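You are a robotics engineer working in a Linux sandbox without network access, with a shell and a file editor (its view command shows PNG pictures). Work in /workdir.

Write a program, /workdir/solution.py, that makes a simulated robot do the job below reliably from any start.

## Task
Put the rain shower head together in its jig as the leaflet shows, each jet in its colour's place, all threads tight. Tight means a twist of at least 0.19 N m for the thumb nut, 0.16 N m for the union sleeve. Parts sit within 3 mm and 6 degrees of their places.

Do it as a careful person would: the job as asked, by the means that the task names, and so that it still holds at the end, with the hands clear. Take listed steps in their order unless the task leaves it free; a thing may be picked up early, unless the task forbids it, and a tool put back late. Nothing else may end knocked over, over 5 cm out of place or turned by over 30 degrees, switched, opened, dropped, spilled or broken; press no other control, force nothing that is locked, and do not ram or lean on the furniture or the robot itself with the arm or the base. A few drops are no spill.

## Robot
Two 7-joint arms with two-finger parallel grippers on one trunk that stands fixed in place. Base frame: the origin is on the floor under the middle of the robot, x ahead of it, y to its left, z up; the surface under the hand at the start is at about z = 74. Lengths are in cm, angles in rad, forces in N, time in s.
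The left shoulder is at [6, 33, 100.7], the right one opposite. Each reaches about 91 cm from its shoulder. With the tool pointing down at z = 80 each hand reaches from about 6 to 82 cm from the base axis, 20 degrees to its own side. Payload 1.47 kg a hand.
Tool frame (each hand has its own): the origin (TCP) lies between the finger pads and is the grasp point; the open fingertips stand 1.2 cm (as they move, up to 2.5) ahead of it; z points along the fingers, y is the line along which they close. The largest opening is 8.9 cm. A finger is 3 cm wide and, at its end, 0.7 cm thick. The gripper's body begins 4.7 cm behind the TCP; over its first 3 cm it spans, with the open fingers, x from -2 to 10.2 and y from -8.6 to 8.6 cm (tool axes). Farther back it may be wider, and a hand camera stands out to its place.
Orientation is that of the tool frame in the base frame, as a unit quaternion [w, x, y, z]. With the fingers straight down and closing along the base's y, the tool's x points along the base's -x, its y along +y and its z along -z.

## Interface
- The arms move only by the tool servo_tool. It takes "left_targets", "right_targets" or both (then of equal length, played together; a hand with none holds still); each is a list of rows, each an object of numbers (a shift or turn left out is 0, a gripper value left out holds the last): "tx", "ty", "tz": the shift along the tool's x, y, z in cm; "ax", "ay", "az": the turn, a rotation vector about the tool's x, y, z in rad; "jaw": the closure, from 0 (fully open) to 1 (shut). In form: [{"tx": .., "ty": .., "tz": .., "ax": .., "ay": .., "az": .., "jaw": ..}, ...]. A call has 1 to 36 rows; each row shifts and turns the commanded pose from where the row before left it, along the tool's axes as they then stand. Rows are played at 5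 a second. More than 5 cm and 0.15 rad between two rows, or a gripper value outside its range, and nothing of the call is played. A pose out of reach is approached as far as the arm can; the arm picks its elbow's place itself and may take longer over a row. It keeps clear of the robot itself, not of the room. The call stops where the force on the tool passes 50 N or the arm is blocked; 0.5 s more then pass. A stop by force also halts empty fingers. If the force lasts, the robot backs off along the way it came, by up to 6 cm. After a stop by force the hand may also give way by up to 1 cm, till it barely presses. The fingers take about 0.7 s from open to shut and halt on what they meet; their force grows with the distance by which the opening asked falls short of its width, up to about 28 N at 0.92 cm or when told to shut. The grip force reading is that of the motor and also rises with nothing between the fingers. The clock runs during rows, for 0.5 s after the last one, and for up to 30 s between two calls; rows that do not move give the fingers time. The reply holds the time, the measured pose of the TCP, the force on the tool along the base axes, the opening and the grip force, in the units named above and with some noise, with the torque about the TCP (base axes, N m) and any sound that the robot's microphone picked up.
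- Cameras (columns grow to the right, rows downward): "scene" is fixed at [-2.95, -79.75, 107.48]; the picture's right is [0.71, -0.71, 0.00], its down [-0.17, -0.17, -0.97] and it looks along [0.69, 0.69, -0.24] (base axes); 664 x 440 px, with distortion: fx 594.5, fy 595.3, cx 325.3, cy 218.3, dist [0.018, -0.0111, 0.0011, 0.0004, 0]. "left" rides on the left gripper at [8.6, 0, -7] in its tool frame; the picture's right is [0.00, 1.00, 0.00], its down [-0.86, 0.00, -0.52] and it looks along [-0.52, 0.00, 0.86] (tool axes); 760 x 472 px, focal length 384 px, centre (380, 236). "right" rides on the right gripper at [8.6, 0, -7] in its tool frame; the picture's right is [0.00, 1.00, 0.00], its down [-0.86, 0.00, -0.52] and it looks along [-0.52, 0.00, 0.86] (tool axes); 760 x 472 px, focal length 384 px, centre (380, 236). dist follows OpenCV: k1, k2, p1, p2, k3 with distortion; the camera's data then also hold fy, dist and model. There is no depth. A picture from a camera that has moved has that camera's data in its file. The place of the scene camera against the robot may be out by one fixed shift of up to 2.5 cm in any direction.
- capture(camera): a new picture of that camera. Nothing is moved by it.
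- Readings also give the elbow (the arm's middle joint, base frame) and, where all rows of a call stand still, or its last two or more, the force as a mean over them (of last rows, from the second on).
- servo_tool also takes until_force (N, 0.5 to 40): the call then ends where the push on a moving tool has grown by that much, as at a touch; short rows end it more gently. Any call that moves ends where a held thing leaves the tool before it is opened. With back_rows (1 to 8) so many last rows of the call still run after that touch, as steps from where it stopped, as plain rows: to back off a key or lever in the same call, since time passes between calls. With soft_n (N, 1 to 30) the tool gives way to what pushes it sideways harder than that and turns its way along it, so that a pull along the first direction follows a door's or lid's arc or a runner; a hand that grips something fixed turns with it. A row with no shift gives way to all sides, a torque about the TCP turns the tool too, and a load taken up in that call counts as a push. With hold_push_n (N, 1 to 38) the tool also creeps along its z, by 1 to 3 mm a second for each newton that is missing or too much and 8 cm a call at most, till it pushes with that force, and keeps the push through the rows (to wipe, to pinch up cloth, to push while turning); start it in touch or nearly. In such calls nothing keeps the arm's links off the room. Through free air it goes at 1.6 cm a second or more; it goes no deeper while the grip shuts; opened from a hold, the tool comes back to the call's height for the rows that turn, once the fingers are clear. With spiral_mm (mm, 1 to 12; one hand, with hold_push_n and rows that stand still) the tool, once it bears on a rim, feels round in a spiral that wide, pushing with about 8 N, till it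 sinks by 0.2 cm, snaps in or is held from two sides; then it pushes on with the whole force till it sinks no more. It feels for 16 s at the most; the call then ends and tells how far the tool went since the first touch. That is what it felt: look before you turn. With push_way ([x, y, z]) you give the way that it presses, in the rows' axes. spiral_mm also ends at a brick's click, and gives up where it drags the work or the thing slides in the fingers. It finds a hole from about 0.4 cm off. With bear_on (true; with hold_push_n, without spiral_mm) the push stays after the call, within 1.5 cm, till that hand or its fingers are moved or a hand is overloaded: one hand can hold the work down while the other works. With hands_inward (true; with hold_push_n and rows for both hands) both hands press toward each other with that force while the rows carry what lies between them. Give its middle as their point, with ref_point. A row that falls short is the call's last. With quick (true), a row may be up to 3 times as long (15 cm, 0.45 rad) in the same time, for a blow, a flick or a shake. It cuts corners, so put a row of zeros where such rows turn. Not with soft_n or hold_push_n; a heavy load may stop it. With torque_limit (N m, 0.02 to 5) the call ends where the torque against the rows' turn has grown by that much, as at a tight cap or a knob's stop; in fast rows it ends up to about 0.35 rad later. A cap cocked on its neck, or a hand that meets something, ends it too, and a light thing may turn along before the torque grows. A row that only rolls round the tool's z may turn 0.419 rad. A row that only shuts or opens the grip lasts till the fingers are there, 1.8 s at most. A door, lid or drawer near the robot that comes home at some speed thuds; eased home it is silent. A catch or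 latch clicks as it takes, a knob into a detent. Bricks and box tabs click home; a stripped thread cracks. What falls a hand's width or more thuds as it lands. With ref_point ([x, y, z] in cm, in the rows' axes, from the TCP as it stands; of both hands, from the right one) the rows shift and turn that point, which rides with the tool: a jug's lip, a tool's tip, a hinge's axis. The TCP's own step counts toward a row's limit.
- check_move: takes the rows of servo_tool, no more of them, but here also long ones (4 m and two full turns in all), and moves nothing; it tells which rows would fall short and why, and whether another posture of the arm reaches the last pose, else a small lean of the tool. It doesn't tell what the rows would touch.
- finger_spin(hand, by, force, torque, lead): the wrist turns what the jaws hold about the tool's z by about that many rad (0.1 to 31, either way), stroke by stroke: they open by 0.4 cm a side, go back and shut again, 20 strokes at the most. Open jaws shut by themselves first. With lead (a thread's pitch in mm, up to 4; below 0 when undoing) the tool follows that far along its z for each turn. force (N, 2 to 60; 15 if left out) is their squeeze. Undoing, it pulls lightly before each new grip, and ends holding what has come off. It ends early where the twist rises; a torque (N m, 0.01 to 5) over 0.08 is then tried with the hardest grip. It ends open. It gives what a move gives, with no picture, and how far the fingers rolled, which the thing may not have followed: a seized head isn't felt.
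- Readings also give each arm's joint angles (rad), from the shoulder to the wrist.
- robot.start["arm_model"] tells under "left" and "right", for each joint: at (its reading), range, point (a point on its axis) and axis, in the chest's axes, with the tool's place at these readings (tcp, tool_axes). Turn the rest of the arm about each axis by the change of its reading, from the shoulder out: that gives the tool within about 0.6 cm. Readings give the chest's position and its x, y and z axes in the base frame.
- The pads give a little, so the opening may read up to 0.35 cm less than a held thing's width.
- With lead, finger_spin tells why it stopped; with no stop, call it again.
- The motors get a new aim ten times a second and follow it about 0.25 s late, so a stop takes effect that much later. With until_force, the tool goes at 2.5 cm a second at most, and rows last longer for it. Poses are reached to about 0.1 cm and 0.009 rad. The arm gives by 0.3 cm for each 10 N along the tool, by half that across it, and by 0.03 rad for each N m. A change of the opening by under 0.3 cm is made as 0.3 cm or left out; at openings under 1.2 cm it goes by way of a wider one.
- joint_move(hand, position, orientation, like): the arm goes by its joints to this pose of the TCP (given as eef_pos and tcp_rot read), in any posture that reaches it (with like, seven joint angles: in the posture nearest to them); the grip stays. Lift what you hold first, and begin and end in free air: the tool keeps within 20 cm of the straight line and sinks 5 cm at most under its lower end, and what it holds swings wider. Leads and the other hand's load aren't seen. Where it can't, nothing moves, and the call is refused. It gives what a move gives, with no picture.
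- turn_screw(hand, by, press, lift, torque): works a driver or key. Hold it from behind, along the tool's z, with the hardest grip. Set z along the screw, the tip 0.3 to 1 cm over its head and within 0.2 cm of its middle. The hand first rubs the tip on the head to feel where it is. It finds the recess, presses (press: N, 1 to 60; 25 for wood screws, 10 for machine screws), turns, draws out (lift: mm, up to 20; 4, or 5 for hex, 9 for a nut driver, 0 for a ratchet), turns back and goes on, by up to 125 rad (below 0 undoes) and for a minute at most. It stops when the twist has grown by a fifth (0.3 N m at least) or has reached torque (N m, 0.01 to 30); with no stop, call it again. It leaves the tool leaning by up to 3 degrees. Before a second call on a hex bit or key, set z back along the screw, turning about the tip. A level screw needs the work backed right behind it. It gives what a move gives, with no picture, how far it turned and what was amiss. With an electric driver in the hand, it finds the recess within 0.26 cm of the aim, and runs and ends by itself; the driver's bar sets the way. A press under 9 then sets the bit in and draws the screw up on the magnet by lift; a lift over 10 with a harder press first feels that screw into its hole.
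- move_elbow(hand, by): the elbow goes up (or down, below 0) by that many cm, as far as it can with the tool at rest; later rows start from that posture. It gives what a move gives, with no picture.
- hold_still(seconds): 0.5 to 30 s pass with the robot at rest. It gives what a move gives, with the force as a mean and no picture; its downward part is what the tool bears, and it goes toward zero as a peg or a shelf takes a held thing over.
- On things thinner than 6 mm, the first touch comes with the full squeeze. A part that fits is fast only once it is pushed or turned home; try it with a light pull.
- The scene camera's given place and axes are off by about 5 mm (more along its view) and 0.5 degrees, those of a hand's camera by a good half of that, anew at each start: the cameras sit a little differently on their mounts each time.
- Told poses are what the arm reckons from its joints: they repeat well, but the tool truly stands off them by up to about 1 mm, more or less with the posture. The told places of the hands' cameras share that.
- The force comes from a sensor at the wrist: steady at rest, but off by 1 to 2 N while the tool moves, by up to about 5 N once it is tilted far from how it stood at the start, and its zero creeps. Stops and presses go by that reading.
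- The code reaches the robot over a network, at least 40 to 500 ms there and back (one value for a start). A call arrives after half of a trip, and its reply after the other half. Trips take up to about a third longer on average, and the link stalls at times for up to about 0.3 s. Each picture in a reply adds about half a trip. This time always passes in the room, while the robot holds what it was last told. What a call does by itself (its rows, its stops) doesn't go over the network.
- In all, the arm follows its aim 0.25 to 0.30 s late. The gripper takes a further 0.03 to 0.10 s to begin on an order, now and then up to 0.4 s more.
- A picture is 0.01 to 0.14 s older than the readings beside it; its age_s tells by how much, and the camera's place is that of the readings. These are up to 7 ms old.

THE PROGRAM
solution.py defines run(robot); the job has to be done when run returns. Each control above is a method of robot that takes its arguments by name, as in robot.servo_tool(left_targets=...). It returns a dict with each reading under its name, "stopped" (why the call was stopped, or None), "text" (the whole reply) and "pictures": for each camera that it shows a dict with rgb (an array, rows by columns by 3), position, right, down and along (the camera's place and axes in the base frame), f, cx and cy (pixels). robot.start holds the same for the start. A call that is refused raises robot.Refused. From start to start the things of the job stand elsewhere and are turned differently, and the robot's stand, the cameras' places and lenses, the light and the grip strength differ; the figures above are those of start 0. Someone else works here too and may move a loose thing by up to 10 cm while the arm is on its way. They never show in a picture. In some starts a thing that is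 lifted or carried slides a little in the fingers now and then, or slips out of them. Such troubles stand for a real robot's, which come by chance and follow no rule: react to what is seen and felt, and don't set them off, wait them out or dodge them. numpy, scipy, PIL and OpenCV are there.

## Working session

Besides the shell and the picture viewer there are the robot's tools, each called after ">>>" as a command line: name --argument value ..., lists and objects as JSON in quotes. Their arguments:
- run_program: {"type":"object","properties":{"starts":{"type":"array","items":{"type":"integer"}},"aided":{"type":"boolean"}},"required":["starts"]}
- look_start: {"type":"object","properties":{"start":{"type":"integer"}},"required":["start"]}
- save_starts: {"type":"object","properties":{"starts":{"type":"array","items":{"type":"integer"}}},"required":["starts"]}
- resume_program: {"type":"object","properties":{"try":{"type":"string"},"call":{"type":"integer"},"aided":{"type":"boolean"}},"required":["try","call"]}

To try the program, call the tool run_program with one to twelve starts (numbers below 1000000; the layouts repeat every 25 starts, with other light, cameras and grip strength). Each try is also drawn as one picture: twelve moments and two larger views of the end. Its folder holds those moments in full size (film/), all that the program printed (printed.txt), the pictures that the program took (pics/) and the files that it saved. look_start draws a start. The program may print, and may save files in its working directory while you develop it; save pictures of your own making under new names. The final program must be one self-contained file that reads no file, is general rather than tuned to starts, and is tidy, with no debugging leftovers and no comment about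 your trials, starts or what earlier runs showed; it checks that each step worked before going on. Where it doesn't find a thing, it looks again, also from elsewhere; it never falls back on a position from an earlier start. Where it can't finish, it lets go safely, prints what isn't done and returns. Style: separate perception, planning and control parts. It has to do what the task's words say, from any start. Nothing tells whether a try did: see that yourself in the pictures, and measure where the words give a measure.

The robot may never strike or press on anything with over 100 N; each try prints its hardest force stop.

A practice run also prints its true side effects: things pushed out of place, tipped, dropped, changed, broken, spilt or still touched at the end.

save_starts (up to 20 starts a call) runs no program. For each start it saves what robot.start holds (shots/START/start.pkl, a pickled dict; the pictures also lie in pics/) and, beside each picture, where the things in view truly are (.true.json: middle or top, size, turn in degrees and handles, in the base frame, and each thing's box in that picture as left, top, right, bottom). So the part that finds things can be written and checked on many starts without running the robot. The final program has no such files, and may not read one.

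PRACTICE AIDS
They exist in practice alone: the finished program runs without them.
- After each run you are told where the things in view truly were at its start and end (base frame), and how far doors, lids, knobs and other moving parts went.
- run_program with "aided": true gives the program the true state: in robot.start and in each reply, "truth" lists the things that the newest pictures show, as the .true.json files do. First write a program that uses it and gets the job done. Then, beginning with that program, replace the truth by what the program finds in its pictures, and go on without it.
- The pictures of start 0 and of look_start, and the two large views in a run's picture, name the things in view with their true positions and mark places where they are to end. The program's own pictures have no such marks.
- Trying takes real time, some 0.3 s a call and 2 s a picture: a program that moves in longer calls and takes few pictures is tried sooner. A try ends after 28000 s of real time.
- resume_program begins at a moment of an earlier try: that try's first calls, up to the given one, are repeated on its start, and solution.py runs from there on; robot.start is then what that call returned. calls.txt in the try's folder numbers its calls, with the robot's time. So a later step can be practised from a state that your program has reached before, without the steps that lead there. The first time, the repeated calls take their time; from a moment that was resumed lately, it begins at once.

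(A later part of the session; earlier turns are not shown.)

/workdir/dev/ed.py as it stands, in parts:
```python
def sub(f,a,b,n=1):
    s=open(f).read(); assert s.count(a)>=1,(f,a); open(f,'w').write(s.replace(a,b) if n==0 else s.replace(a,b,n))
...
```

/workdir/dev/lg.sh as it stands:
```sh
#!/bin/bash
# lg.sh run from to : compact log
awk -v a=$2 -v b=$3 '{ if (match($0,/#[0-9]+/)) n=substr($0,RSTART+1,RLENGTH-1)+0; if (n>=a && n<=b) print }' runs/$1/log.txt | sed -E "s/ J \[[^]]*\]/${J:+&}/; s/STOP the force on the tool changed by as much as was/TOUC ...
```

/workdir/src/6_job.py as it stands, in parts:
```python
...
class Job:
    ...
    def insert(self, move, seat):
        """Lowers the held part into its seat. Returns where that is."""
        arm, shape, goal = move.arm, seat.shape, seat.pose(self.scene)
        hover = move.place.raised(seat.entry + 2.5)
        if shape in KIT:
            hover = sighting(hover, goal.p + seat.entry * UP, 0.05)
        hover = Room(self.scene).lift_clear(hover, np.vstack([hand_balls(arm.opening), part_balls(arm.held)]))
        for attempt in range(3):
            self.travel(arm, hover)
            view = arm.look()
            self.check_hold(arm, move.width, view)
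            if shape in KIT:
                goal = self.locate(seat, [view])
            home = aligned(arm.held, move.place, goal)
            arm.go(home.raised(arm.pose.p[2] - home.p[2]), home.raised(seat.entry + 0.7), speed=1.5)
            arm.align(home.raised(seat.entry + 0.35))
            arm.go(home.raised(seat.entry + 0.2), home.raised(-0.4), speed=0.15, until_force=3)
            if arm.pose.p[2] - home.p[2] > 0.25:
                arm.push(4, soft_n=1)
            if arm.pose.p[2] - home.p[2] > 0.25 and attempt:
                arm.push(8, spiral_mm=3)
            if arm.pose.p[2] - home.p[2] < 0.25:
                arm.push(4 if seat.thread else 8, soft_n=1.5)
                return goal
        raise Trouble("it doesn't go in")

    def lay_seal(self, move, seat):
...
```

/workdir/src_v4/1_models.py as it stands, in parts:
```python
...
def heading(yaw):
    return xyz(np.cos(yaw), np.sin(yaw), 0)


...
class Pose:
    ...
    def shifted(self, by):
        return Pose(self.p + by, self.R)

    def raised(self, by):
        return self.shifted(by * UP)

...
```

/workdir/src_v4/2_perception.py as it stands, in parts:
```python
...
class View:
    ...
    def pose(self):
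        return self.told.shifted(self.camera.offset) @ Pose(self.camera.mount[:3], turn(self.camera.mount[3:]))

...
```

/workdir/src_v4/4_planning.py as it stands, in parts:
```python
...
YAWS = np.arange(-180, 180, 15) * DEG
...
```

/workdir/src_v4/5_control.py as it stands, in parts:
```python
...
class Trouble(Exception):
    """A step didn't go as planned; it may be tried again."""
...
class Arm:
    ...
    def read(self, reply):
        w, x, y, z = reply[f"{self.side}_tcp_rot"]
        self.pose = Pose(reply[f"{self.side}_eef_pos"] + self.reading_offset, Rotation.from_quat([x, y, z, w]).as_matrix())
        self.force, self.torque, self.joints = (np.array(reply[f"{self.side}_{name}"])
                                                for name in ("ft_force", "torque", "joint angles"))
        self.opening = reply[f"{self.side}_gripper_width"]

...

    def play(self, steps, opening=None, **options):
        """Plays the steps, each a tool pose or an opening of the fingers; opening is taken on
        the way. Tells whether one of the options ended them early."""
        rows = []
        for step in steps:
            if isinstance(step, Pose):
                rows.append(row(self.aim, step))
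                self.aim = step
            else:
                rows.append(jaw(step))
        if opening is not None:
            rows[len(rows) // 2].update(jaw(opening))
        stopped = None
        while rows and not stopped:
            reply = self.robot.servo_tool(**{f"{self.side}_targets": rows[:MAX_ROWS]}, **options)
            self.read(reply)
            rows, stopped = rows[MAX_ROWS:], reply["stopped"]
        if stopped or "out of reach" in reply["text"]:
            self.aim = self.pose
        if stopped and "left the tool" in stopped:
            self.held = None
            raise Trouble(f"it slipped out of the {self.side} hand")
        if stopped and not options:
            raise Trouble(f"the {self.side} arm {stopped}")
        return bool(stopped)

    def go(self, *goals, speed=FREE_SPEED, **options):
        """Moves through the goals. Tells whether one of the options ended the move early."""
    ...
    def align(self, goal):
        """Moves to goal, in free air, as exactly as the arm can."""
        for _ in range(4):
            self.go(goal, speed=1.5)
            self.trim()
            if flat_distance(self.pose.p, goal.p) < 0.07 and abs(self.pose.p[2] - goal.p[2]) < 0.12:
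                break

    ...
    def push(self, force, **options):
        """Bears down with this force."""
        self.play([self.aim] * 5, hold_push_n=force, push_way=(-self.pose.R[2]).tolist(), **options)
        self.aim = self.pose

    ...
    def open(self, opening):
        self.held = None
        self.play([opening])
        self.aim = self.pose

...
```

```bash
cd /workdir; cat src/2_perception.py src/3_scene.py
```

```text
# =============================================================================
# Perception
# =============================================================================

CAMERA_IN_TOOL = Pose([8.63, 0, -7.0], turn([0, -31.15 * DEG, 0]) @ turn(90 * DEG * UP))
CELL = 0.4                  # of the maps seen from above
MAP_X, MAP_Y = np.meshgrid(np.arange(20, 112, CELL), np.arange(-76, 76, CELL), indexing="ij")


def ramp(value, zero, one):
    return np.clip((value - zero) / (one - zero), 0, 1)


# How well a pixel shows a colour, from its redness, blueness and brightness
# (all logarithmic, and taken against the table's).
COLOURS = {
    "table": lambda r, b, v: ramp(np.hypot(r, b), 0.13, 0.07),
    "blue": lambda r, b, v: ramp(b - r, 0.2, 0.45),
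    "red": lambda r, b, v: ramp(r, 0.45, 0.7) * ramp(b, -0.35, -0.2),
    "green": lambda r, b, v: ramp(r, -0.1, -0.25) * ramp(b, 0.05, -0.1),
    "gold": lambda r, b, v: ramp(b - 0.3 * np.maximum(v, 0), -0.18, -0.35) * ramp(r, -0.05, 0.1),
    "orange": lambda r, b, v: ramp(r + 0.3 * b, 0.22, 0.32) * ramp(b, -0.2, -0.35),
    "white": lambda r, b, v: ramp(np.hypot(r - 0.19, b - 0.13), 0.19, 0.12) * ramp(v, -0.4, 0.0),
    "steel": lambda r, b, v: ramp(np.hypot(r - 0.2, b - 0.07), 0.2, 0.14),
    "black": lambda r, b, v: ramp(v, -0.3, -0.55) * ramp(np.hypot(r, b), 0.07, 0.13),
}


def doubled(directions):
    """The directions with their angles doubled, so that opposite ones become the same."""
    x, y = directions.T
    return np.stack([x * x - y * y, 2 * x * y], axis=-1)


def edge_grain(rgb, faint):
    """For each pixel the doubled direction of its edge, the shorter the fainter the edge is."""
    gx, gy = (cv2.Sobel(np.log(rgb + 12), cv2.CV_32F, *order, scale=1 / 8) for order in ((1, 0), (0, 1)))
    xx, yy, xy = (gx * gx).sum(2), (gy * gy).sum(2), (gx * gy).sum(2)
    return np.dstack([xx - yy, 2 * xy]) / (xx + yy + faint ** 2)[..., None]


class Camera:
    """What has been learnt about one hand camera."""

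    def __init__(self):
        self.mount = np.zeros(6)    # its shift and turn from the told place, in its own axes
        self.offset = np.zeros(3)   # from its arm's reckoning to the frame that both arms share
        self.table_tone = np.array([-0.14, -0.22, 4.6], np.float32)


class View:
    """A hand camera's picture, with its geometry and its colour and edge maps."""

    def __init__(self, picture, camera, opening):
        self.camera = camera
        self.told = Pose(picture["position"], np.column_stack([picture[k] for k in ("right", "down", "along")]))
        self.f = picture["f"]
        self.centre = np.array([picture["cx"], picture["cy"]]) - 0.5
        self.rgb = cv2.GaussianBlur(np.asarray(picture["rgb"], np.float32), (0, 0), 0.8)
        log = np.log(self.rgb + 12)
        tone = np.dstack([log[..., 0] - log[..., 1], log[..., 2] - log[..., 1], log[..., 1]])
        sample = tone[::4, ::4].reshape(-1, 3)
        table = sample[np.linalg.norm(sample[:, :2] - camera.table_tone[:2], axis=1) < 0.13]
        if len(table) > 0.1 * len(sample):
            camera.table_tone = np.median(table, axis=0)
        self.tone = tone - camera.table_tone
        self.grain = edge_grain(self.rgb, 0.05)
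        self.clear = np.zeros(tone.shape[:2], np.uint8)
        self.clear[3:-3, 3:-3] = 1
        for block in finger_blocks(opening):
            self.hide(self.tool(block), 3 if camera.mount.any() else 24)

    @property
    def pose(self):
        return self.told.shifted(self.camera.offset) @ Pose(self.camera.mount[:3], turn(self.camera.mount[3:]))

    @property
    def tool(self):
        return self.told.shifted(self.camera.offset) @ CAMERA_IN_TOOL.inverse()

    def blurred(self):
        """A copy with wider edges, for a coarse search."""
        twin = copy.copy(self)
        twin.grain = edge_grain(cv2.GaussianBlur(self.rgb, (0, 0), 2.2), 0.02) * (self.grain != 0)
        return twin

    def without(self, things):
        """A copy that lacks the edges of these things."""
        twin = copy.copy(self)
        twin.grain, twin.clear = self.grain.copy(), self.clear.copy()
        for thing in things:
            points, pixels, normals = self.outline(thing.shape, thing.pose)
            known = np.zeros_like(self.grain)
            for pixel, normal, scale in zip(pixels, normals, self.f / np.linalg.norm(points - self.pose.p, axis=1)):
                ends = np.round(pixel + np.outer([-0.3, 0.3], scale * normal[::-1] * [1, -1])).astype(int).tolist()
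                cv2.line(known, *ends, doubled(normal).tolist(), int(3 + 0.3 * scale))
            index = np.nonzero(known[..., 0])
            twin.grain[index] *= (known[index] * unit(self.grain[index])).sum(1, keepdims=True) < 0.7
        return twin

    def project(self, points):
        local = self.pose.inverse()(points)
        return self.f * local[..., :2] / np.maximum(local[..., 2:], 0.5) + self.centre

    def on_level(self, pixels, z):
        """Where the rays through these pixels meet the level z."""
        pose = self.pose
        rays = np.insert((pixels - self.centre) / self.f, 2, 1, axis=-1) @ pose.R.T
        return pose.p + rays * (z - pose.p[2]) / np.minimum(rays[..., 2:], -0.05)

    def hide(self, points, margin):
        """Leaves the outline of these points, and margin pixels round it, out of account."""
        points = points[self.pose.inverse()(points)[:, 2] > 0]
        if len(points):
            hull = cv2.convexHull(self.project(points).round().astype(np.int32))
            cv2.fillConvexPoly(self.clear, hull, 0)
            cv2.polylines(self.clear, [hull], True, 0, 2 * margin)

    def at(self, pixels):
        """The index of the nearest pixels; what lies outside falls on the unclear border."""
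        rows, cols = self.clear.shape
        return (np.clip(pixels[..., 1] + 0.5, 0, rows - 1).astype(int),
                np.clip(pixels[..., 0] + 0.5, 0, cols - 1).astype(int))

    def sees(self, points):
        return self.clear[self.at(self.project(points))] > 0

    def colour(self, name, index):
        return COLOURS[name](*np.moveaxis(self.tone[index], -1, 0))

    def edginess(self, blur, index):
        return 3 * cv2.GaussianBlur(np.linalg.norm(self.grain, axis=-1), (0, 0), blur)[index]

    def outline(self, shape, pose):
        """The shape's visible edge points, with their pixels and normals in the picture."""
        edges = shape.edges(pose.inverse()(self.pose.p))
        points = pose(edges[:, :3])
        pixels = self.project(points)
        along = unit(self.project(points + 0.01 * edges[:, 3:] @ pose.R.T) - pixels)
        return points, pixels, along[:, ::-1] * [1, -1]

    def nearest_edges(self, pixels, normals, reach):
        """How far along each normal the picture has an edge, and a weight for it."""
        steps = np.arange(-reach - 0.75, reach + 0.8, 0.25)
        way = pixels[:, None] + normals[:, None] * steps[:, None]
        values = np.stack([map_coordinates(self.rgb[..., c], [way[..., 1], way[..., 0]], order=1, mode="nearest")
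                           for c in range(3)], axis=-1)
        rise = np.linalg.norm(values[:, 6:] - values[:, :-6], axis=-1)
        steps = steps[3:-3]
        peak = np.zeros_like(rise, bool)
        peak[:, 1:-1] = (rise[:, 1:-1] >= rise[:, :-2]) & (rise[:, 1:-1] > rise[:, 2:])
        contrast = peak * rise / (values[:, 3:-3].mean(-1) + 25)
        best = (contrast * np.exp(-0.7 * (steps / reach) ** 2)).argmax(axis=1)
        weight = ramp(contrast[np.arange(len(best)), best], 0.04, 0.2) * self.clear[self.at(pixels)]
        return steps[best], weight


def rarity(directions):
    """Weights that make all edge directions count alike, so that a straight line can't pass for a part."""
    weight = 1 / (3 + ramp(directions @ directions.T, 0.7, 1).sum(1))
    return weight / weight.mean()


def match(shape, pose, views, shifts=np.zeros((1, 3)), by_colour=False):
    """How well the views show the shape at pose (0 to 1), for each of the shifts. Glare and
    shade change a part's colour, so that counts in full only where parts are to be told apart."""
    edge, edge_count, tint, tint_count = np.zeros((4, len(shifts)))
    needed = 1.0
    for view in views:
        points, _, normals = view.outline(shape, pose)
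        index = view.at(view.project(points + shifts[:, None]))
        weight = view.clear[index] * (rarity(doubled(normals)) if by_colour and shape in KIT else 1)
        edge += ((view.grain[index] * doubled(normals)).sum(-1) * weight).sum(-1)
        edge_count += weight.sum(-1)
        needed = max(needed, min(0.6 * len(points), 60))
        skin = pose(shape.skin(pose.inverse()(view.pose.p)))
        index = view.at(view.project(skin + shifts[:, None]))
        tint += (view.colour(shape.colour, index) * view.clear[index]).sum(-1)
        tint_count += view.clear[index].sum(-1)
    colour = ramp(tint / np.maximum(tint_count, 1), 0.1, 0.5)
    return edge / np.maximum(edge_count, needed) * (colour if by_colour else 0.8 + 0.2 * colour)


def slide(shape, pose, views, reach, step, by_colour=False):
    """The best match, and its pose, among level shifts of up to reach."""
    ticks = np.arange(-reach, reach + step / 2, step)
    shifts = xyz(*np.meshgrid(ticks, ticks), 0).reshape(-1, 3)
    scores = match(shape, pose, views, shifts, by_colour)
    return float(scores.max()), pose.shifted(shifts[scores.argmax()])


def edge_equations(shape, pose, view, reach):
    """The misfit of each edge element, its weight, and how it changes with a shift of the shape
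    and a turn about its middle."""
    points, pixels, normals = view.outline(shape, pose)
    misfit, weight = view.nearest_edges(pixels, normals, reach)
    local = view.pose.inverse()(points)
    pull = view.f / local[:, 2:] * np.column_stack([normals, -(normals * local[:, :2]).sum(1) / local[:, 2]])
    pull = pull @ view.pose.R.T
    return misfit, weight, np.hstack([pull, np.cross(points - pose(shape.middle), pull)])


def robust_step(jacobian, misfit, weight, moved, play, tolerance):
    """A least-squares step that discounts outliers and keeps moved + step near 0, within play."""
    step = np.zeros(len(play))
    for _ in range(6):
        w = 0.25 * weight / (1 + ((misfit - jacobian @ step) / tolerance) ** 2)
        step = np.linalg.solve((jacobian.T * w) @ jacobian + np.diag(play ** -2.0),
                               jacobian.T @ (w * misfit) - moved / play ** 2)
    return step


def fit(shape, pose, views, play, axes=np.eye(3), reaches=(4, 3, 2, 2)):
    """Draws the shape's edges onto the views'. play tells how far the pose may be out:
    three shifts and three turns along the given axes."""
    basis = np.kron(np.eye(2), axes)
    play, moved = np.maximum(play, 1e-5), np.zeros(6)
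    for reach in reaches:
        misfit, weight, jacobian = map(np.concatenate, zip(*(edge_equations(shape, pose, v, reach) for v in views)))
        step = robust_step(jacobian @ basis, misfit, weight, moved, play, 0.3 * reach)
        moved += step
        step = basis @ step
        pose = pose.turned(step[3:], pose(shape.middle)).shifted(step[:3])
    return pose


def calibrate(camera, views, plate):
    """Finds how the camera sits on its mount from views of the empty face plate,
    taken from several sides. Returns the plate's pose as that arm has it."""
    shape, marks = face_plate(), np.vstack([HOLES, STUD_SKIN[-4:]])
    play = np.array([1, 1, 0.06, 0.1] + [0.3] * 3 + [0.01] * 3)
    seen = [fit(shape, slide(shape, plate, [view], 1.5, 0.1)[1], [view], [1, 1, 1, 0.01, 0.01, 0.1], reaches=(7, 5, 3, 2))
            for view in views]
    targets = [view.project(pose(marks)) for view, pose in zip(views, seen)]

    def placed(values):
        camera.mount = values[4:]
        return plate.turned(values[3] * UP, plate.p).shifted(values[:3])

    def misfit(values):
        points = placed(values)(marks)
        return np.r_[np.ravel([view.project(points) - target for view, target in zip(views, targets)]) / 2, values / play]

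    return placed(least_squares(misfit, 0 * play, x_scale=play, loss="soft_l1").x)


def from_above(views, feature, z, measure=View.colour):
    """A map of how well the views show the feature, by default a colour, at level z, and of how many see each cell."""
    total, count = np.zeros((2, *MAP_X.shape), np.float32)
    for view in views:
        index = view.at(view.project(xyz(MAP_X, MAP_Y, z)))
        total += measure(view, feature, index) * view.clear[index]
        count += view.clear[index]
    return total / np.maximum(count, 1), count


def find_pattern(views, z, bands, size=15):
    """The best pose for a pattern at level z. bands: (colour, weight, test), where test picks
    the cells, by their offsets from the pattern's origin, that count for that colour."""
    maps = {colour: from_above(views, colour, z)[0] for colour, _, _ in bands}
    ticks = np.arange(-int(size / CELL), int(size / CELL) + 1) * CELL
    x, y = np.meshgrid(ticks, ticks, indexing="ij")
    best_score, best_pose = -np.inf, None
    for yaw in np.arange(-45, 45, 2.5) * DEG:
        u, v = x * np.cos(yaw) + y * np.sin(yaw), y * np.cos(yaw) - x * np.sin(yaw)
        score = 0
        for colour, weight, test in bands:
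            cells = test(u, v).astype(np.float32)
            score = score + cv2.filter2D(maps[colour], -1, weight * cells / cells.sum(), borderType=cv2.BORDER_CONSTANT)
        if score.max() > best_score:
            cell = score.argmax()
            best_score, best_pose = score.max(), Pose([MAP_X.flat[cell], MAP_Y.flat[cell], z], turn(yaw * UP))
    return best_score, best_pose


def band(inner, outer):
    return lambda u, v: (np.maximum(abs(u), abs(v)) >= inner) & (np.maximum(abs(u), abs(v)) <= outer)


def strip(near, far, inner, outer):
    return lambda u, v: (u >= near) & (u <= far) & (abs(v) >= inner) & (abs(v) <= outer)


def in_holes(u, v):
    return band(0, 6)(u, v) & (np.hypot(wrap(u, HOLE_PITCH), wrap(v, HOLE_PITCH)) < 1.0)


PATTERNS = {
    "face plate": [("black", 1, band(8.2, 9.2)), ("black", 1, in_holes), ("black", -2, band(5.8, 7.2)),
                   ("table", 0.5, band(10.2, 11)), ("table", -1, band(0, 9))],
    "seal frame": [("orange", 2, band(6.9, 7.6)), ("orange", -1, band(4.8, 5.8)), ("orange", -1, band(8.6, 9.6))],
    "back cover": [("steel", 1, band(4, 7.8)), ("black", -1, band(4, 9.6)), ("table", 1, band(8.4, 9.6)),
                   ("gold", 0.7, band(0, 1.2))],
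    "leaflet": [("white", 1, strip(0, 1.5, 0, LEAFLET_HALF)), ("table", -1, strip(0, 3, 0, LEAFLET_HALF)),
                ("table", 2, strip(-2, 0, 0, LEAFLET_HALF)),
                ("table", 0.3, strip(0, 2, LEAFLET_HALF, LEAFLET_HALF + 3))],
}
LEVEL_PLAY = np.array([1, 1, 0.03, 0, 0, 0.2])
FREE_PLAY = np.array([1, 1, 0.4, 0.25, 0.25, 0.25])
SURE, LIKELY = 0.55, 0.38   # scores of a match


@dataclass(eq=False)
class Thing:
    """A part where it was last seen."""
    shape: object
    pose: Pose
    score: float = 1.0

    @property
< truncated lines 313-359 >
... UP)) for sag in np.arange(-2, 14, 0.5) * DEG]
    return best(Thing(shape, tool.inverse() @ pose, float(match(shape, pose, [view])[0])) for pose in poses)


def find_flat(shape, views, level):
    """The best candidate for a square part whose origin is at this level."""
    pose = find_pattern(views, level + 0.7 * shape.height, PATTERNS[shape.name])[1].raised(-0.7 * shape.height)
    return best(settle(shape, pose.turned(swing * DEG * UP, pose.p), views, 0.8, by_colour=True)
                for swing in (-6, -3, 0, 3, 6))


def find_leaflet(views):
    """The middle of the leaflet's lower edge, with x pointing under it, or None."""
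    score, pose = find_pattern(views, TABLE_Z, PATTERNS["leaflet"], LEAFLET_HALF + 4)
    return pose if score > 1.6 else None


def find_table(views):
    """A map of the table top."""
    tint, count = from_above(views, "table", TABLE_Z)
    green = cv2.morphologyEx((tint * count > 0.7).astype(np.uint8), cv2.MORPH_OPEN, np.ones((9, 9)))
    return cv2.fillConvexPoly(np.zeros_like(green), cv2.convexHull(cv2.findNonZero(green)), 1)


def find_clutter(views, bare):
    """The middle, yaw and half sizes of each large patch that isn't table where it should be bare."""
    tint, count = from_above(views, "table", TABLE_Z + 1)
    patches = cv2.morphologyEx(((tint < 0.4) & (count > 1) & bare).astype(np.uint8), cv2.MORPH_OPEN, np.ones((5, 5)))
    found = []
    for contour in cv2.findContours(patches.T.copy(), cv2.RETR_EXTERNAL, cv2.CHAIN_APPROX_SIMPLE)[0]:
        middle, size, angle = cv2.minAreaRect(contour)
        if 25 < cv2.contourArea(contour) * CELL ** 2 < 400:
            found.append((np.array(middle) * CELL + [MAP_X[0, 0], MAP_Y[0, 0]], angle * DEG,
                          (np.array(size) + 1.5) * CELL / 2))
    return found


def spots(views, feature, z, measure=View.colour):
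    """The places at level z where the views show a patch of the feature, the plainest first."""
    tint = from_above(views, feature, z, measure)[0]
    blob = cv2.GaussianBlur(tint, (0, 0), 0.8 / CELL) - cv2.GaussianBlur(tint, (0, 0), 3.0 / CELL)
    peaks = (blob == maximum_filter(blob, 7)) & (blob > 0.12)
    return xyz(MAP_X[peaks], MAP_Y[peaks], z)[np.argsort(-blob[peaks])]


def best_views(views, point, count=3):
    """The nearest of the views that show the point and what is round it."""
    showing = [view for view in views if view.sees(point + corners(1.0)).sum() >= 3]
    return sorted(showing, key=lambda view: np.linalg.norm(view.pose.p - point))[:count]


def find_standing(shape, spot, floor, views):
    return settle(shape, shape.resting(spot, floor), views, 1.5 if shape.height > 3 else 1.0, by_colour=True)


def find_fallen(shape, spot, floor, views):
    """The best match near spot among all the ways in which a round part can rest on a level floor."""
    coarse = [view.blurred() for view in views]
    poses = [slide(shape, shape.resting(spot, floor, tilt), coarse, 1.2, 0.15, True)[1] for tilt in (0, np.pi)]
    for tilt in shape.rests:
        found = [slide(shape, shape.resting(spot, floor, tilt, yaw), coarse, 1.4, 0.2, True)
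                 for yaw in np.arange(0, 360, 15) * DEG]
        poses += [pose for _, pose in sorted(found, key=lambda pair: -pair[0])[:5]]
    return best(settle(shape, pose, views, 0.12, [1, 1, 0.05, 0.03, 0.03, 0.5], by_colour=True) for pose in poses)


def find_askew(shape, middle, views, attitudes, reach=1.0):
    """The best match for a shape that is propped on other things: near middle, or up to 3 cm higher."""
    coarse, ticks = [view.blurred() for view in views], np.linspace(-reach, reach, 9)
    shifts = xyz(*np.meshgrid(ticks, ticks, np.arange(-0.9, 3.1, 0.35))).reshape(-1, 3)
    found = []
    for R in attitudes:
        pose = Pose(middle - R @ shape.middle, R)
        scores = match(shape, pose, coarse, shifts, True)
        found.append(Thing(shape, pose.shifted(shifts[scores.argmax()]), scores.max()))
    found.sort(key=lambda thing: -thing.score)
    return best(loosened(shape, fit(shape, thing.pose, views, FREE_PLAY, reaches=[7 * reach]), views, True)
                for thing in found[:12])


def tilts_up_to(limit, step):
    """Attitudes, about step degrees apart, that lean by up to limit degrees."""
    return [leaning(tilt, yaw) for tilt in np.arange(0, limit + 1, step) * DEG
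            for yaw in np.linspace(0, 2 * np.pi, int(360 / step * np.sin(tilt)) + 1, endpoint=False)]


def find_propped(thing, views):
    """The best match near the thing in any attitude that it can take on top of others."""
    shape = thing.shape
    if shape in KIT:
        return find_askew(shape, thing.middle, views, tilts_up_to(180, 20))
    if shape is SEAL:
        attitudes = [R @ turn((thing.pose.yaw + swing * DEG) * UP) for R in tilts_up_to(20, 5) for swing in (-4, 0, 4)]
        return find_askew(shape, thing.middle, views, attitudes, 2.0)
    spigot = find_askew(SPIGOT, thing.pose(shape.height * UP + SPIGOT.middle), views, tilts_up_to(24, 8), 1.6).pose
    poses = [spigot @ Pose(-shape.height * UP, turn(yaw * DEG * UP)) for yaw in range(0, 90, 6)]
    return best(loosened(shape, fit(shape, pose, views, FREE_PLAY, reaches=(18, 12)), views, True) for pose in poses)


def block(middle, yaw, half_x, half_y, radius, top):
    """An obstacle: a rectangle, grown by radius, that reaches from the table up to top."""
    return [middle[0], middle[1], yaw, half_x, half_y, radius, top]


def frame_blocks(pose, middle, half_width, height):
    walls = pose(middle * heading(np.arange(4) * 90 * DEG) + height * UP)
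    return [block(wall, pose.yaw + i * 90 * DEG, half_width, middle + half_width, 0, wall[2])
            for i, wall in enumerate(walls)]


def blocks_of(thing):
    shape, pose = thing.shape, thing.pose
    if shape is SEAL:
        return frame_blocks(pose, SEAL_WALL, shape.half - SEAL_WALL, shape.height)
    if shape is COVER:
        face = pose @ Pose(shape.height * UP)
        return [block(face.p, pose.yaw, shape.half, shape.half, 0, face.p[2])] + blocks_of(Thing(SPIGOT, face))
    if thing.upright:
        sections = shape.sections + ([(shape.ball[0], 0, sum(shape.ball))] if shape.ball else [])
        return [block(pose.p, 0, 0, 0, r, pose.p[2] + z1) for r, _, z1 in sections]
    return [block(thing.middle, bearing(pose.axis), max(0, shape.height / 2 - 0.7) * np.sin(pose.tilt), 0,
                  shape.radius, thing.middle[2] + shape.depth(np.pi - pose.tilt))]


def plan_distance(points, blocks):
    """The distance, seen from above, from each point (rows) to each block (columns)."""
    x, y, yaw, half_x, half_y, radius, _ = np.reshape(blocks, (-1, 7)).T
    dx, dy = points[:, :1] - x, points[:, 1:2] - y
    u = abs(dx * np.cos(yaw) + dy * np.sin(yaw)) - half_x
    v = abs(dy * np.cos(yaw) - dx * np.sin(yaw)) - half_y
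    return np.hypot(np.maximum(u, 0), np.maximum(v, 0)) + np.minimum(np.maximum(u, v), 0) - radius


class Scene:
    """What is known of the table and the things on it."""

    def __init__(self, views, plate, leaflet):
        self.plate, self.leaflet = plate, leaflet
        table = np.pad(find_table(views), 1)
        self.inland = (distance_transform_edt(table) - distance_transform_edt(1 - table))[1:-1, 1:-1] * CELL
        self.loose, self.built, self.clutter = [], [], []
        self.tried = []         # the grips that have been tried on the part in hand
        self.variety = 0.0      # how much chance goes into the choice of a move

    def note_clutter(self, views):
        """Takes what else lies on the table for obstacles."""
        cells = xyz(MAP_X, MAP_Y, TABLE_Z).reshape(-1, 3)
        known = np.minimum(plan_distance(cells, self.blocks()).min(1), self.leaflet_distance(cells) - 6)
        bare = (known.reshape(MAP_X.shape) > 0.5) & (self.inland > 2)
        self.clutter = [block(middle, yaw, *half, 0, TABLE_Z + 1.7) for middle, yaw, half in find_clutter(views, bare)]

    def blocks(self, without=()):
        plate = self.plate
        found = [block(plate.p, plate.yaw, JIG_HALF, JIG_HALF, 0, plate.p[2])] + self.clutter
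        found += frame_blocks(plate, JIG_HALF - 0.95, 0.95, RIM_HEIGHT)
        found += [block(foot, 0, 0, 0, STUD.radius, foot[2] + STUD.height) for foot in plate(STUD_FEET)]
        found += [b for thing in self.loose + self.built if thing not in without for b in blocks_of(thing)]
        return np.array(found)

    def leaflet_distance(self, points):
        u, v, w = self.leaflet.inverse()(points).T
        return np.max([w * np.cos(LEAFLET_SLOPE) - u * np.sin(LEAFLET_SLOPE), w - LEAFLET_HEIGHT,
                       abs(v) - LEAFLET_HALF - 0.5], axis=0)

    def from_edge(self, point):
        """How far the point lies inside the table's edge."""
        cell = np.round((point[:2] - [MAP_X[0, 0], MAP_Y[0, 0]]) / CELL).astype(int)
        return self.inland[tuple(np.clip(cell, 0, np.array(MAP_X.shape) - 1))]

    def floors(self):
        """The blocks that are wide enough for a part to lie on."""
        return [b for b in self.blocks() if min(b[3:5]) > 2]

    def floor_at(self, point):
        return max([TABLE_Z] + [b[6] for b in self.floors() if plan_distance(point[None], b) < 0])

    def on_jig(self, point):
        return abs(self.plate.inverse()(point)[:2]).max() < JIG_HALF

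    def missing(self, shape):
        return KIT.get(shape, 1) - sum(thing.shape is shape for thing in self.loose + self.built)

    def has_room(self, point, gap):
        """Whether a small part can be there: on the table, and gap or more from other small things."""
        narrow = [b for b in self.blocks() if min(b[3:5]) < 0.5]
        return (self.from_edge(point) > -2 and self.leaflet_distance(point[None])[0] > 1
                and plan_distance(point[None], narrow).min() > gap)

    def take_stock(self, views):
        """Adds the parts that the views plainly show standing."""
        things = [find_flat(shape, views, TABLE_Z) for shape in (SEAL, COVER)]
        things += [find_standing(shape, spot, floor, best_views(views, spot))
                   for shape in KIT for spot, floor in self._candidates(shape, views)]
        for thing in sorted(things, key=lambda thing: -thing.score):
            plain = thing.score > SURE and (thing.shape not in KIT or self.has_room(thing.middle, 0.5))
            if plain and self.missing(thing.shape):
                self.loose.append(thing)

    def leads(self, shape, views):
        """Where the views seem to show a missing part, the likeliest first."""
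        views = self._unexplained(views, self._open_things())
        if shape is SEAL:
            things = [find_flat(shape, views, TABLE_Z + rise) for rise in (0, 1, 2)]
        elif shape is COVER:
            spigots = [find_standing(SPIGOT, spot, level, best_views(views, spot))
                       for level in TABLE_Z + shape.height + np.arange(0, 4.5, 0.8)
                       for spot in spots(views, SPIGOT.colour, level + 1.5)[:12] if best_views(views, spot)]
            spigots = [spigot for spigot in spigots if spigot.score > 0.3]
            things = [Thing(shape, spigot.pose.raised(-shape.height), spigot.score / 2) for spigot in spigots]
            things.append(find_flat(shape, views, TABLE_Z))
        else:
            places = itertools.chain(self._candidates(shape, views), self._odd_places(shape, views))
            things = [find_fallen(shape, spot, floor, best_views(views, spot)) for spot, floor in places]
        leads = []
        for thing in sorted(things, key=lambda thing: -thing.score):
            apart = all(flat_distance(thing.middle, lead.middle) > 2 for lead in leads)
            if thing.score > (0.15 if shape in KIT else 0.05) and apart and self._is_new(thing):
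                leads.append(thing)
        return leads

    def identify(self, guess, views):
        """The poses in which close views may show the part near guess."""
        shape, views = guess.shape, self._unexplained(views, self._open_things(guess.shape.colour))
        found = [loosened(shape, settle(shape, guess.pose, views, 0.8).pose, views, True), find_propped(guess, views)]
        for spot in [guess.middle, *spots(views, shape.colour, guess.middle[2])] if shape in KIT else []:
            if flat_distance(spot, guess.middle) < 5:
                found.append(find_fallen(shape, spot, self.floor_at(spot), views))
                found[-1].score += 0.06
        return [thing for thing in found if thing.score > LIKELY and self._is_new(thing) and not self._is_sunk(thing)]

    def _unexplained(self, views, things):
        """The views without the edges of these things and without the leaflet."""
        up, across = np.meshgrid(np.linspace(0, LEAFLET_HEIGHT, 20), np.linspace(-LEAFLET_HALF, LEAFLET_HALF, 30))
        sheet = self.leaflet(xyz(up / np.tan(LEAFLET_SLOPE), 1.04 * across, up).reshape(-1, 3))
        views = [view.without(things) for view in views]
        for view in views:
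            view.hide(sheet, 6)
        return views

    def _open_things(self, colour=None):
        """The known things that aren't covered, or those of them that have this colour."""
        things = [thing for thing in self.loose + self.built
                  if thing.pose(thing.shape.height * UP)[2] > self.floor_at(thing.middle) - 0.2]
        things += [Thing(SPIGOT, thing.pose @ Pose(COVER.height * UP)) for thing in things if thing.shape is COVER]
        things += [Thing(JIG, self.plate)] + [Thing(STUD, Pose(foot)) for foot in self.plate(STUD_FEET)]
        return [thing for thing in things if colour in (None, thing.shape.colour)]

    def _is_new(self, thing):
        return all(np.linalg.norm(thing.middle - other.middle) > 1.3 for other in self._open_things(thing.shape.colour)
                   if thing.shape in KIT and other.shape in (*KIT, SPIGOT))

    def _is_sunk(self, thing):
        """Whether a small part would reach into what it rests on, as only a jet in a hole does."""
        floor = self.floor_at(thing.middle)
        floor -= 0.75 if floor == self.plate.p[2] else 0.17
        return thing.shape in KIT and thing.middle[2] - thing.shape.depth(thing.pose.tilt) < floor

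    def _candidates(self, shape, views):
        for floor in {TABLE_Z} | {b[6] for b in self.floors()}:
            for spot in spots(views, shape.colour, floor + min(0.7 * shape.height, 2.2)):
                if self.floor_at(spot) == floor and self.has_room(spot, 0.3) and best_views(views, spot):
                    yield spot, floor

    def _odd_places(self, shape, views):
        """On the steel of the shower head, where pale parts don't stand out by their colour."""
        floor = self.floor_at(self.plate.p)
        if floor == self.plate.p[2]:
            views = [view.without([Thing(face_plate(), self.plate)]) for view in views]
        for spot in spots(views, 3, floor + 0.75 * shape.height, View.edginess):
            if self.on_jig(spot) and self.has_room(spot, 0) and best_views(views, spot):
                yield spot, floor
```

```bash
cd /workdir; W=150 dev/lg.sh 024_start105 781 812 | cut -c1-160; for r in runs/024_*; do grep -h "SEE.*locate.*\(spigot\|flow limiter\|pipe end\)" $r/log.txt | awk '{for(i=1;i<=NF;i++) if($i ~ /^\[/){printf "%s %s %s | ", $4,substr($i,2),$(i+1); break}}'; echo; done
```

```text
 #781 1535.2 pick/travel r n12 [53.00 -42.37 82.76] [-15 0] F [-0.2 0.3 0.5] Tz -0.03 w 4.97 0.0 
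 #782 1536.2 pick r n1 [53.02 -42.33 82.77] [-15 0] F [-0.6 -0.1 0.3] Tz -0.03 w 4.97 0.0 
 SEE #783 pick union sleeve [53.09 -42.33 74.00] score 0.77 d [-0.01 -0.02 -0.00] 
 #784 1539.1 pick r n10 {uf=5} [53.08 -42.30 78.54] [-15 0] F [-0.2 -0.2 0.6] Tz -0.02 w 4.97 0.0 
 #785 1540.5 pick r n4 {uf=5} [53.06 -42.34 77.96] [-15 0] F [-0.5 -0.1 0.3] Tz -0.03 w 4.97 0.1 
 #786 1542.0 pick r n2 [53.06 -42.33 77.97] [-15 0] F [-0.3 0. 0.3] Tz -0.03 w 3.4 27.9 
 SEE #787 pick union sleeve [53.03 -42.30 74.00] tilt 1.1 yaw 0.0 score 0.60 d [-0.06 0.03 0.00] 
 #788 1546.7 insert/travel r n19 [65.43 -8.38 90.93] [15 0] F [-0.6 0.2 -0.2] Tz -0.03 w 3.4 27.1 
 #789 1547.5 insert r n1 [65.41 -8.38 90.93] [15 0] F [-0.6 -0.1 0.] Tz -0.03 w 3.4 28.4 
 SEE #790 slid union sleeve [65.33 -8.37 86.94] tilt 1.5 yaw 30.0 score 0.66 d [0.03 0.01 -0.00] 
 SEE #790 insert/locate pipe end [66.89 -7.83 83.37] score 0.74 d [0.18 0.09 0.00] 
 #791 1549.6 insert r n6 [67.03 -7.81 89.10] [15 0] F [-0.4 0. 0.] Tz -0.04 w 3.4 27.9 
 #792 1550.6 insert r n1 [66.97 -7.80 88.67] [15 0] F [-0.5 0.1 0.1] Tz -0.01 w 3.4 27.6 
 #793 1557.3 insert r n36 {uf=3} [67.01 -7.83 85.00] [15 0] F [-0.7 -0.1 0.6] Tz -0.02 w 3.4 27.8 TOUCH 
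 #794 1559.0 insert r n5 {push=4, soft_n=1} [67.04 -7.82 85.00] [15 0] F [-1.3 -0.3 3.5] Tz -0.03 w 3.4 27.7 
 #795 1561.0 insert/travel r n7 [65.28 -8.26 90.56] [15 0] F [-0.2 0.1 0.] Tz -0.02 w 3.4 27.8 
 #796 1561.9 insert r n1 [65.29 -8.26 90.54] [15 0] F [-0.1 0.2 0.] Tz -0.02 w 3.4 27.8 
 SEE #797 slid union sleeve [65.28 -8.24 86.60] tilt 1.1 yaw 30.4 score 0.69 d [0.06 0.02 0.00] 
 SEE #797 insert/locate pipe end [66.92 -7.81 83.37] score 0.76 d [0.22 0.10 0.00] 
 #798 1564.0 insert r n6 [66.97 -7.85 88.85] [15 0] F [-0.5 0. 0.] Tz -0.03 w 3.4 27.6 
 #799 1564.9 insert r n1 [66.98 -7.87 88.58] [15 0] F [-0.6 0. 0.3] Tz -0.02 w 3.4 28.2 
 #800 1571.1 insert r n36 {uf=3} [66.96 -7.83 85.04] [15 0] F [-0.6 -0.1 1.] Tz -0.03 w 3.4 27.5 TOUCH 
 #801 1572.8 insert r n5 {push=4, soft_n=1} [66.99 -7.82 85.04] [15 0] F [-1.4 -0.5 3.4] Tz -0.03 w 3.4 28.2 
 #802 1589.8 insert r n5 {push=8, spiral_mm=3} [67.06 -7.67 84.97] [16 0] F [-1.6 -2.6 9.1] Tz 0.0 w 3.4 28.1 
 #803 1591.9 insert/travel r n7 [65.14 -8.15 90.10] [14 0] F [-0.2 -0.3 -0.1] Tz -0.02 w 3.4 28.0 
 #804 1592.8 insert r n1 [65.15 -8.15 90.08] [14 0] F [-0.3 0. -0.1] Tz -0.02 w 3.4 27.4 
 SEE #805 slid union sleeve [65.14 -8.13 86.10] tilt 1.2 yaw 29.0 score 0.69 d [0.03 0.01 -0.00] 
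 SEE #805 insert/locate pipe end [66.89 -7.80 83.37] score 0.78 d [0.19 0.11 0.00] 
 #806 1594.7 insert r n5 [66.94 -7.77 88.82] [15 0] F [-0.3 -0.4 0.3] Tz -0.03 w 3.4 27.8 
 #807 1595.6 insert r n1 [66.87 -7.71 88.42] [15 0] F [-0.1 0.1 -0.2] Tz -0.03 w 3.4 28.2 
 #808 1596.5 insert r n1 [66.94 -7.77 88.60] [15 0] F [-0.4 -0.5 -0.1] Tz -0.03 w 3.4 28.0 
 #809 1603.0 insert r n36 {uf=3} [66.99 -7.80 84.95] [15 0] F [-0.3 -0.1 1.1] Tz -0.03 w 3.4 27.5 TOUCH 
 #810 1604.7 insert r n5 {push=4, soft_n=1} [66.97 -7.75 84.95] [15 0] F [-0.5 -0.5 3.] Tz -0.01 w 3.4 27.7 
 #811 1621.7 insert r n5 {push=8, spiral_mm=3} [66.86 -7.80 84.94] [16 1] F [-0.5 -0.2 7.3] Tz -0.02 w 3.4 28.3 
union sleeve: it doesn't go in
 #812 1626.0 put_down/travel r n18 [50.80 -23.07 78.94] [-1 -1] F [-0.4 -0.3 -0.1] Tz -0.01 w 3.4 27.6 
spigot 67.13 -7.74 | flow 66.99 -7.81 | pipe 67.14 -7.79 | pipe 67.18 -7.89 | 
spigot 61.98 1.89 | flow 61.85 1.82 | pipe 61.91 1.86 | pipe 61.95 1.87 | 
spigot 66.69 -7.94 | flow 66.78 -7.89 | pipe 66.89 -7.83 | pipe 66.92 -7.81 | pipe 66.89 -7.80 | pipe 66.87 -7.82 | pipe 66.74 -7.93 | pipe 66.78 -7.87 | 
spigot 61.71 7.23 | flow 61.82 7.21 | pipe 61.84 7.25 | pipe 61.78 7.30 | 
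spigot 71.93 -8.09 | flow 72.00 -8.14 | pipe 72.03 -8.07 | pipe 72.05 -8.07 | 
spigot 71.71 6.80 | flow 71.69 6.76 | pipe 71.65 6.76 | pipe 71.69 6.83 | 
spigot 71.76 -8.50 | flow 71.78 -8.46 | pipe 71.86 -8.41 | pipe 71.83 -8.46 | 
spigot 71.45 -7.95 | flow 71.55 -7.93 | pipe 71.58 -7.96 | pipe 71.52 -7.98 | 
spigot 66.62 1.99 | flow 66.73 2.05 | pipe 66.78 2.04 | pipe 66.77 2.06 | pipe 66.73 2.05 | 
spigot 71.57 -7.82 | flow 71.68 -7.82 | pipe 71.65 -7.76 | pipe 71.69 -7.83 | 
```

```bash
cd /workdir; grep -c is_fast src/6_job.py; python3 - <<'E'
exec(open('/workdir/dev/ed.py').read())
sub(J,'''            arm.align(home.raised(seat.entry + 0.35))
            arm.go(home.raised(seat.entry + 0.2), home.raised(-0.4), speed=0.15, until_force=3)
            if arm.pose.p[2] - home.p[2] > 0.25:
                arm.push(4, soft_n=1)
            if arm.pose.p[2] - home.p[2] > 0.25 and attempt:
                arm.push(8, spiral_mm=3)
            if arm.pose.p[2] - home.p[2] < 0.25:
                arm.push(4 if seat.thread else 8, soft_n=1.5)
                return goal
        raise Trouble("it doesn't go in")
''','''            if self.lower(arm, home, seat.entry) or (attempt and self.feel_round(arm, home)):
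                arm.push(4 if seat.thread else 8, soft_n=1.5)
                return goal
        raise Trouble("it doesn't go in")

    @staticmethod
    def lower(arm, home, height):
        """Lowers the tool gently to home from just over this height. Tells whether it got there."""
        arm.align(home.raised(height + 0.35))
        arm.go(home.raised(height + 0.2), home.raised(-0.4), speed=0.15, until_force=3)
        if not arm.is_down_at(home):
            arm.push(4, soft_n=1)
        return arm.is_down_at(home)

    def feel_round(self, arm, home):
        """Seeks the way in for a part that bears on a rim. Tells whether it was found."""
        for way in heading(YAWS[::4]):
            height = arm.pose.p[2] - home.p[2]
            arm.go(arm.pose.raised(0.4))
            if self.lower(arm, home.shifted(0.13 * way), height):
                return True
        arm.push(8, spiral_mm=3)
        return arm.is_down_at(home)
''')
sub(C,'''    def play(self, steps''','''    def is_down_at(self, goal):
        return self.pose.p[2] - goal.p[2] < 0.25

    def play(self, steps''')
E
./build.sh dev; sed -n 305,362p src/2_perception.py
```

```text
2
2145 solution.py
@dataclass(eq=False)
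class Thing:
    """A part where it was last seen."""
    shape: object
    pose: Pose
    score: float = 1.0

    @property
    def middle(self):
        return self.pose(self.shape.middle)

    @property
    def upright(self):
        return self.pose.tilt < (5 if self.shape in KIT else 2.5) * DEG


def best(things):
    return max(things, key=lambda thing: thing.score)


def settle(shape, pose, views, reach, play=LEVEL_PLAY, axes=np.eye(3), by_colour=False):
    """The shape as the views show it within reach of pose."""
    pose = fit(shape, slide(shape, pose, views, reach, max(0.04, reach / 10), by_colour)[1], views, play, axes)
    return Thing(shape, pose, float(match(shape, pose, views, by_colour=by_colour)[0]))


def loosened(shape, pose, views, by_colour=False):
    """The shape as the views show it near pose, at any height and tilt."""
    pose = fit(shape, pose, views, FREE_PLAY, reaches=(7, 5, 3, 2, 2))
    return Thing(shape, pose, float(match(shape, pose, views, by_colour=by_colour)[0]))


def find_seated(shape, goal, views):
    """The part, if the views plainly show it at or next to goal; else None."""
    seen = settle(shape, goal, views, 0.4)
    if shape not in KIT:
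        seen = loosened(shape, seen.pose, views)
        return seen if seen.score > 0.7 else None
    return seen if seen.score > 0.6 and flat_distance(seen.pose.p, goal.p) < 0.28 else None


def find_held(held, view):
    """The held part, in the tool frame, slid along the pads to where the view shows it."""
    slides = np.arange(-0.9, 0.91, 0.03)
    shifts = np.outer(slides, unit(np.cross([0, 1, 0], held.pose.axis if held.shape is SEAL else UP)))
    scores = match(held.shape, view.tool @ held.pose, [view], shifts @ view.tool.R.T) * (1 - 0.3 * abs(slides))
    return Thing(held.shape, held.pose.shifted(shifts[scores.argmax()]), float(scores.max()))


def find_sagged(held, view):
    """The held part, in the tool frame, swung about its top to where the view shows it: a long part
    that is lifted by one end sags in the pads."""
    shape, tool = held.shape, view.tool
    pose = fit(shape, tool @ held.pose, [view], [0.2, 0.02, 0.2, 0, 0, 0], tool.R, (8, 5, 3, 2))
    poses = [pose.turned(sag * tool.R[:, 1], pose(shape.height * UP)) for sag in np.arange(-2, 14, 0.5) * DEG]
    return best(Thing(shape, tool.inverse() @ pose, float(match(shape, pose, [view])[0])) for pose in poses)
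```

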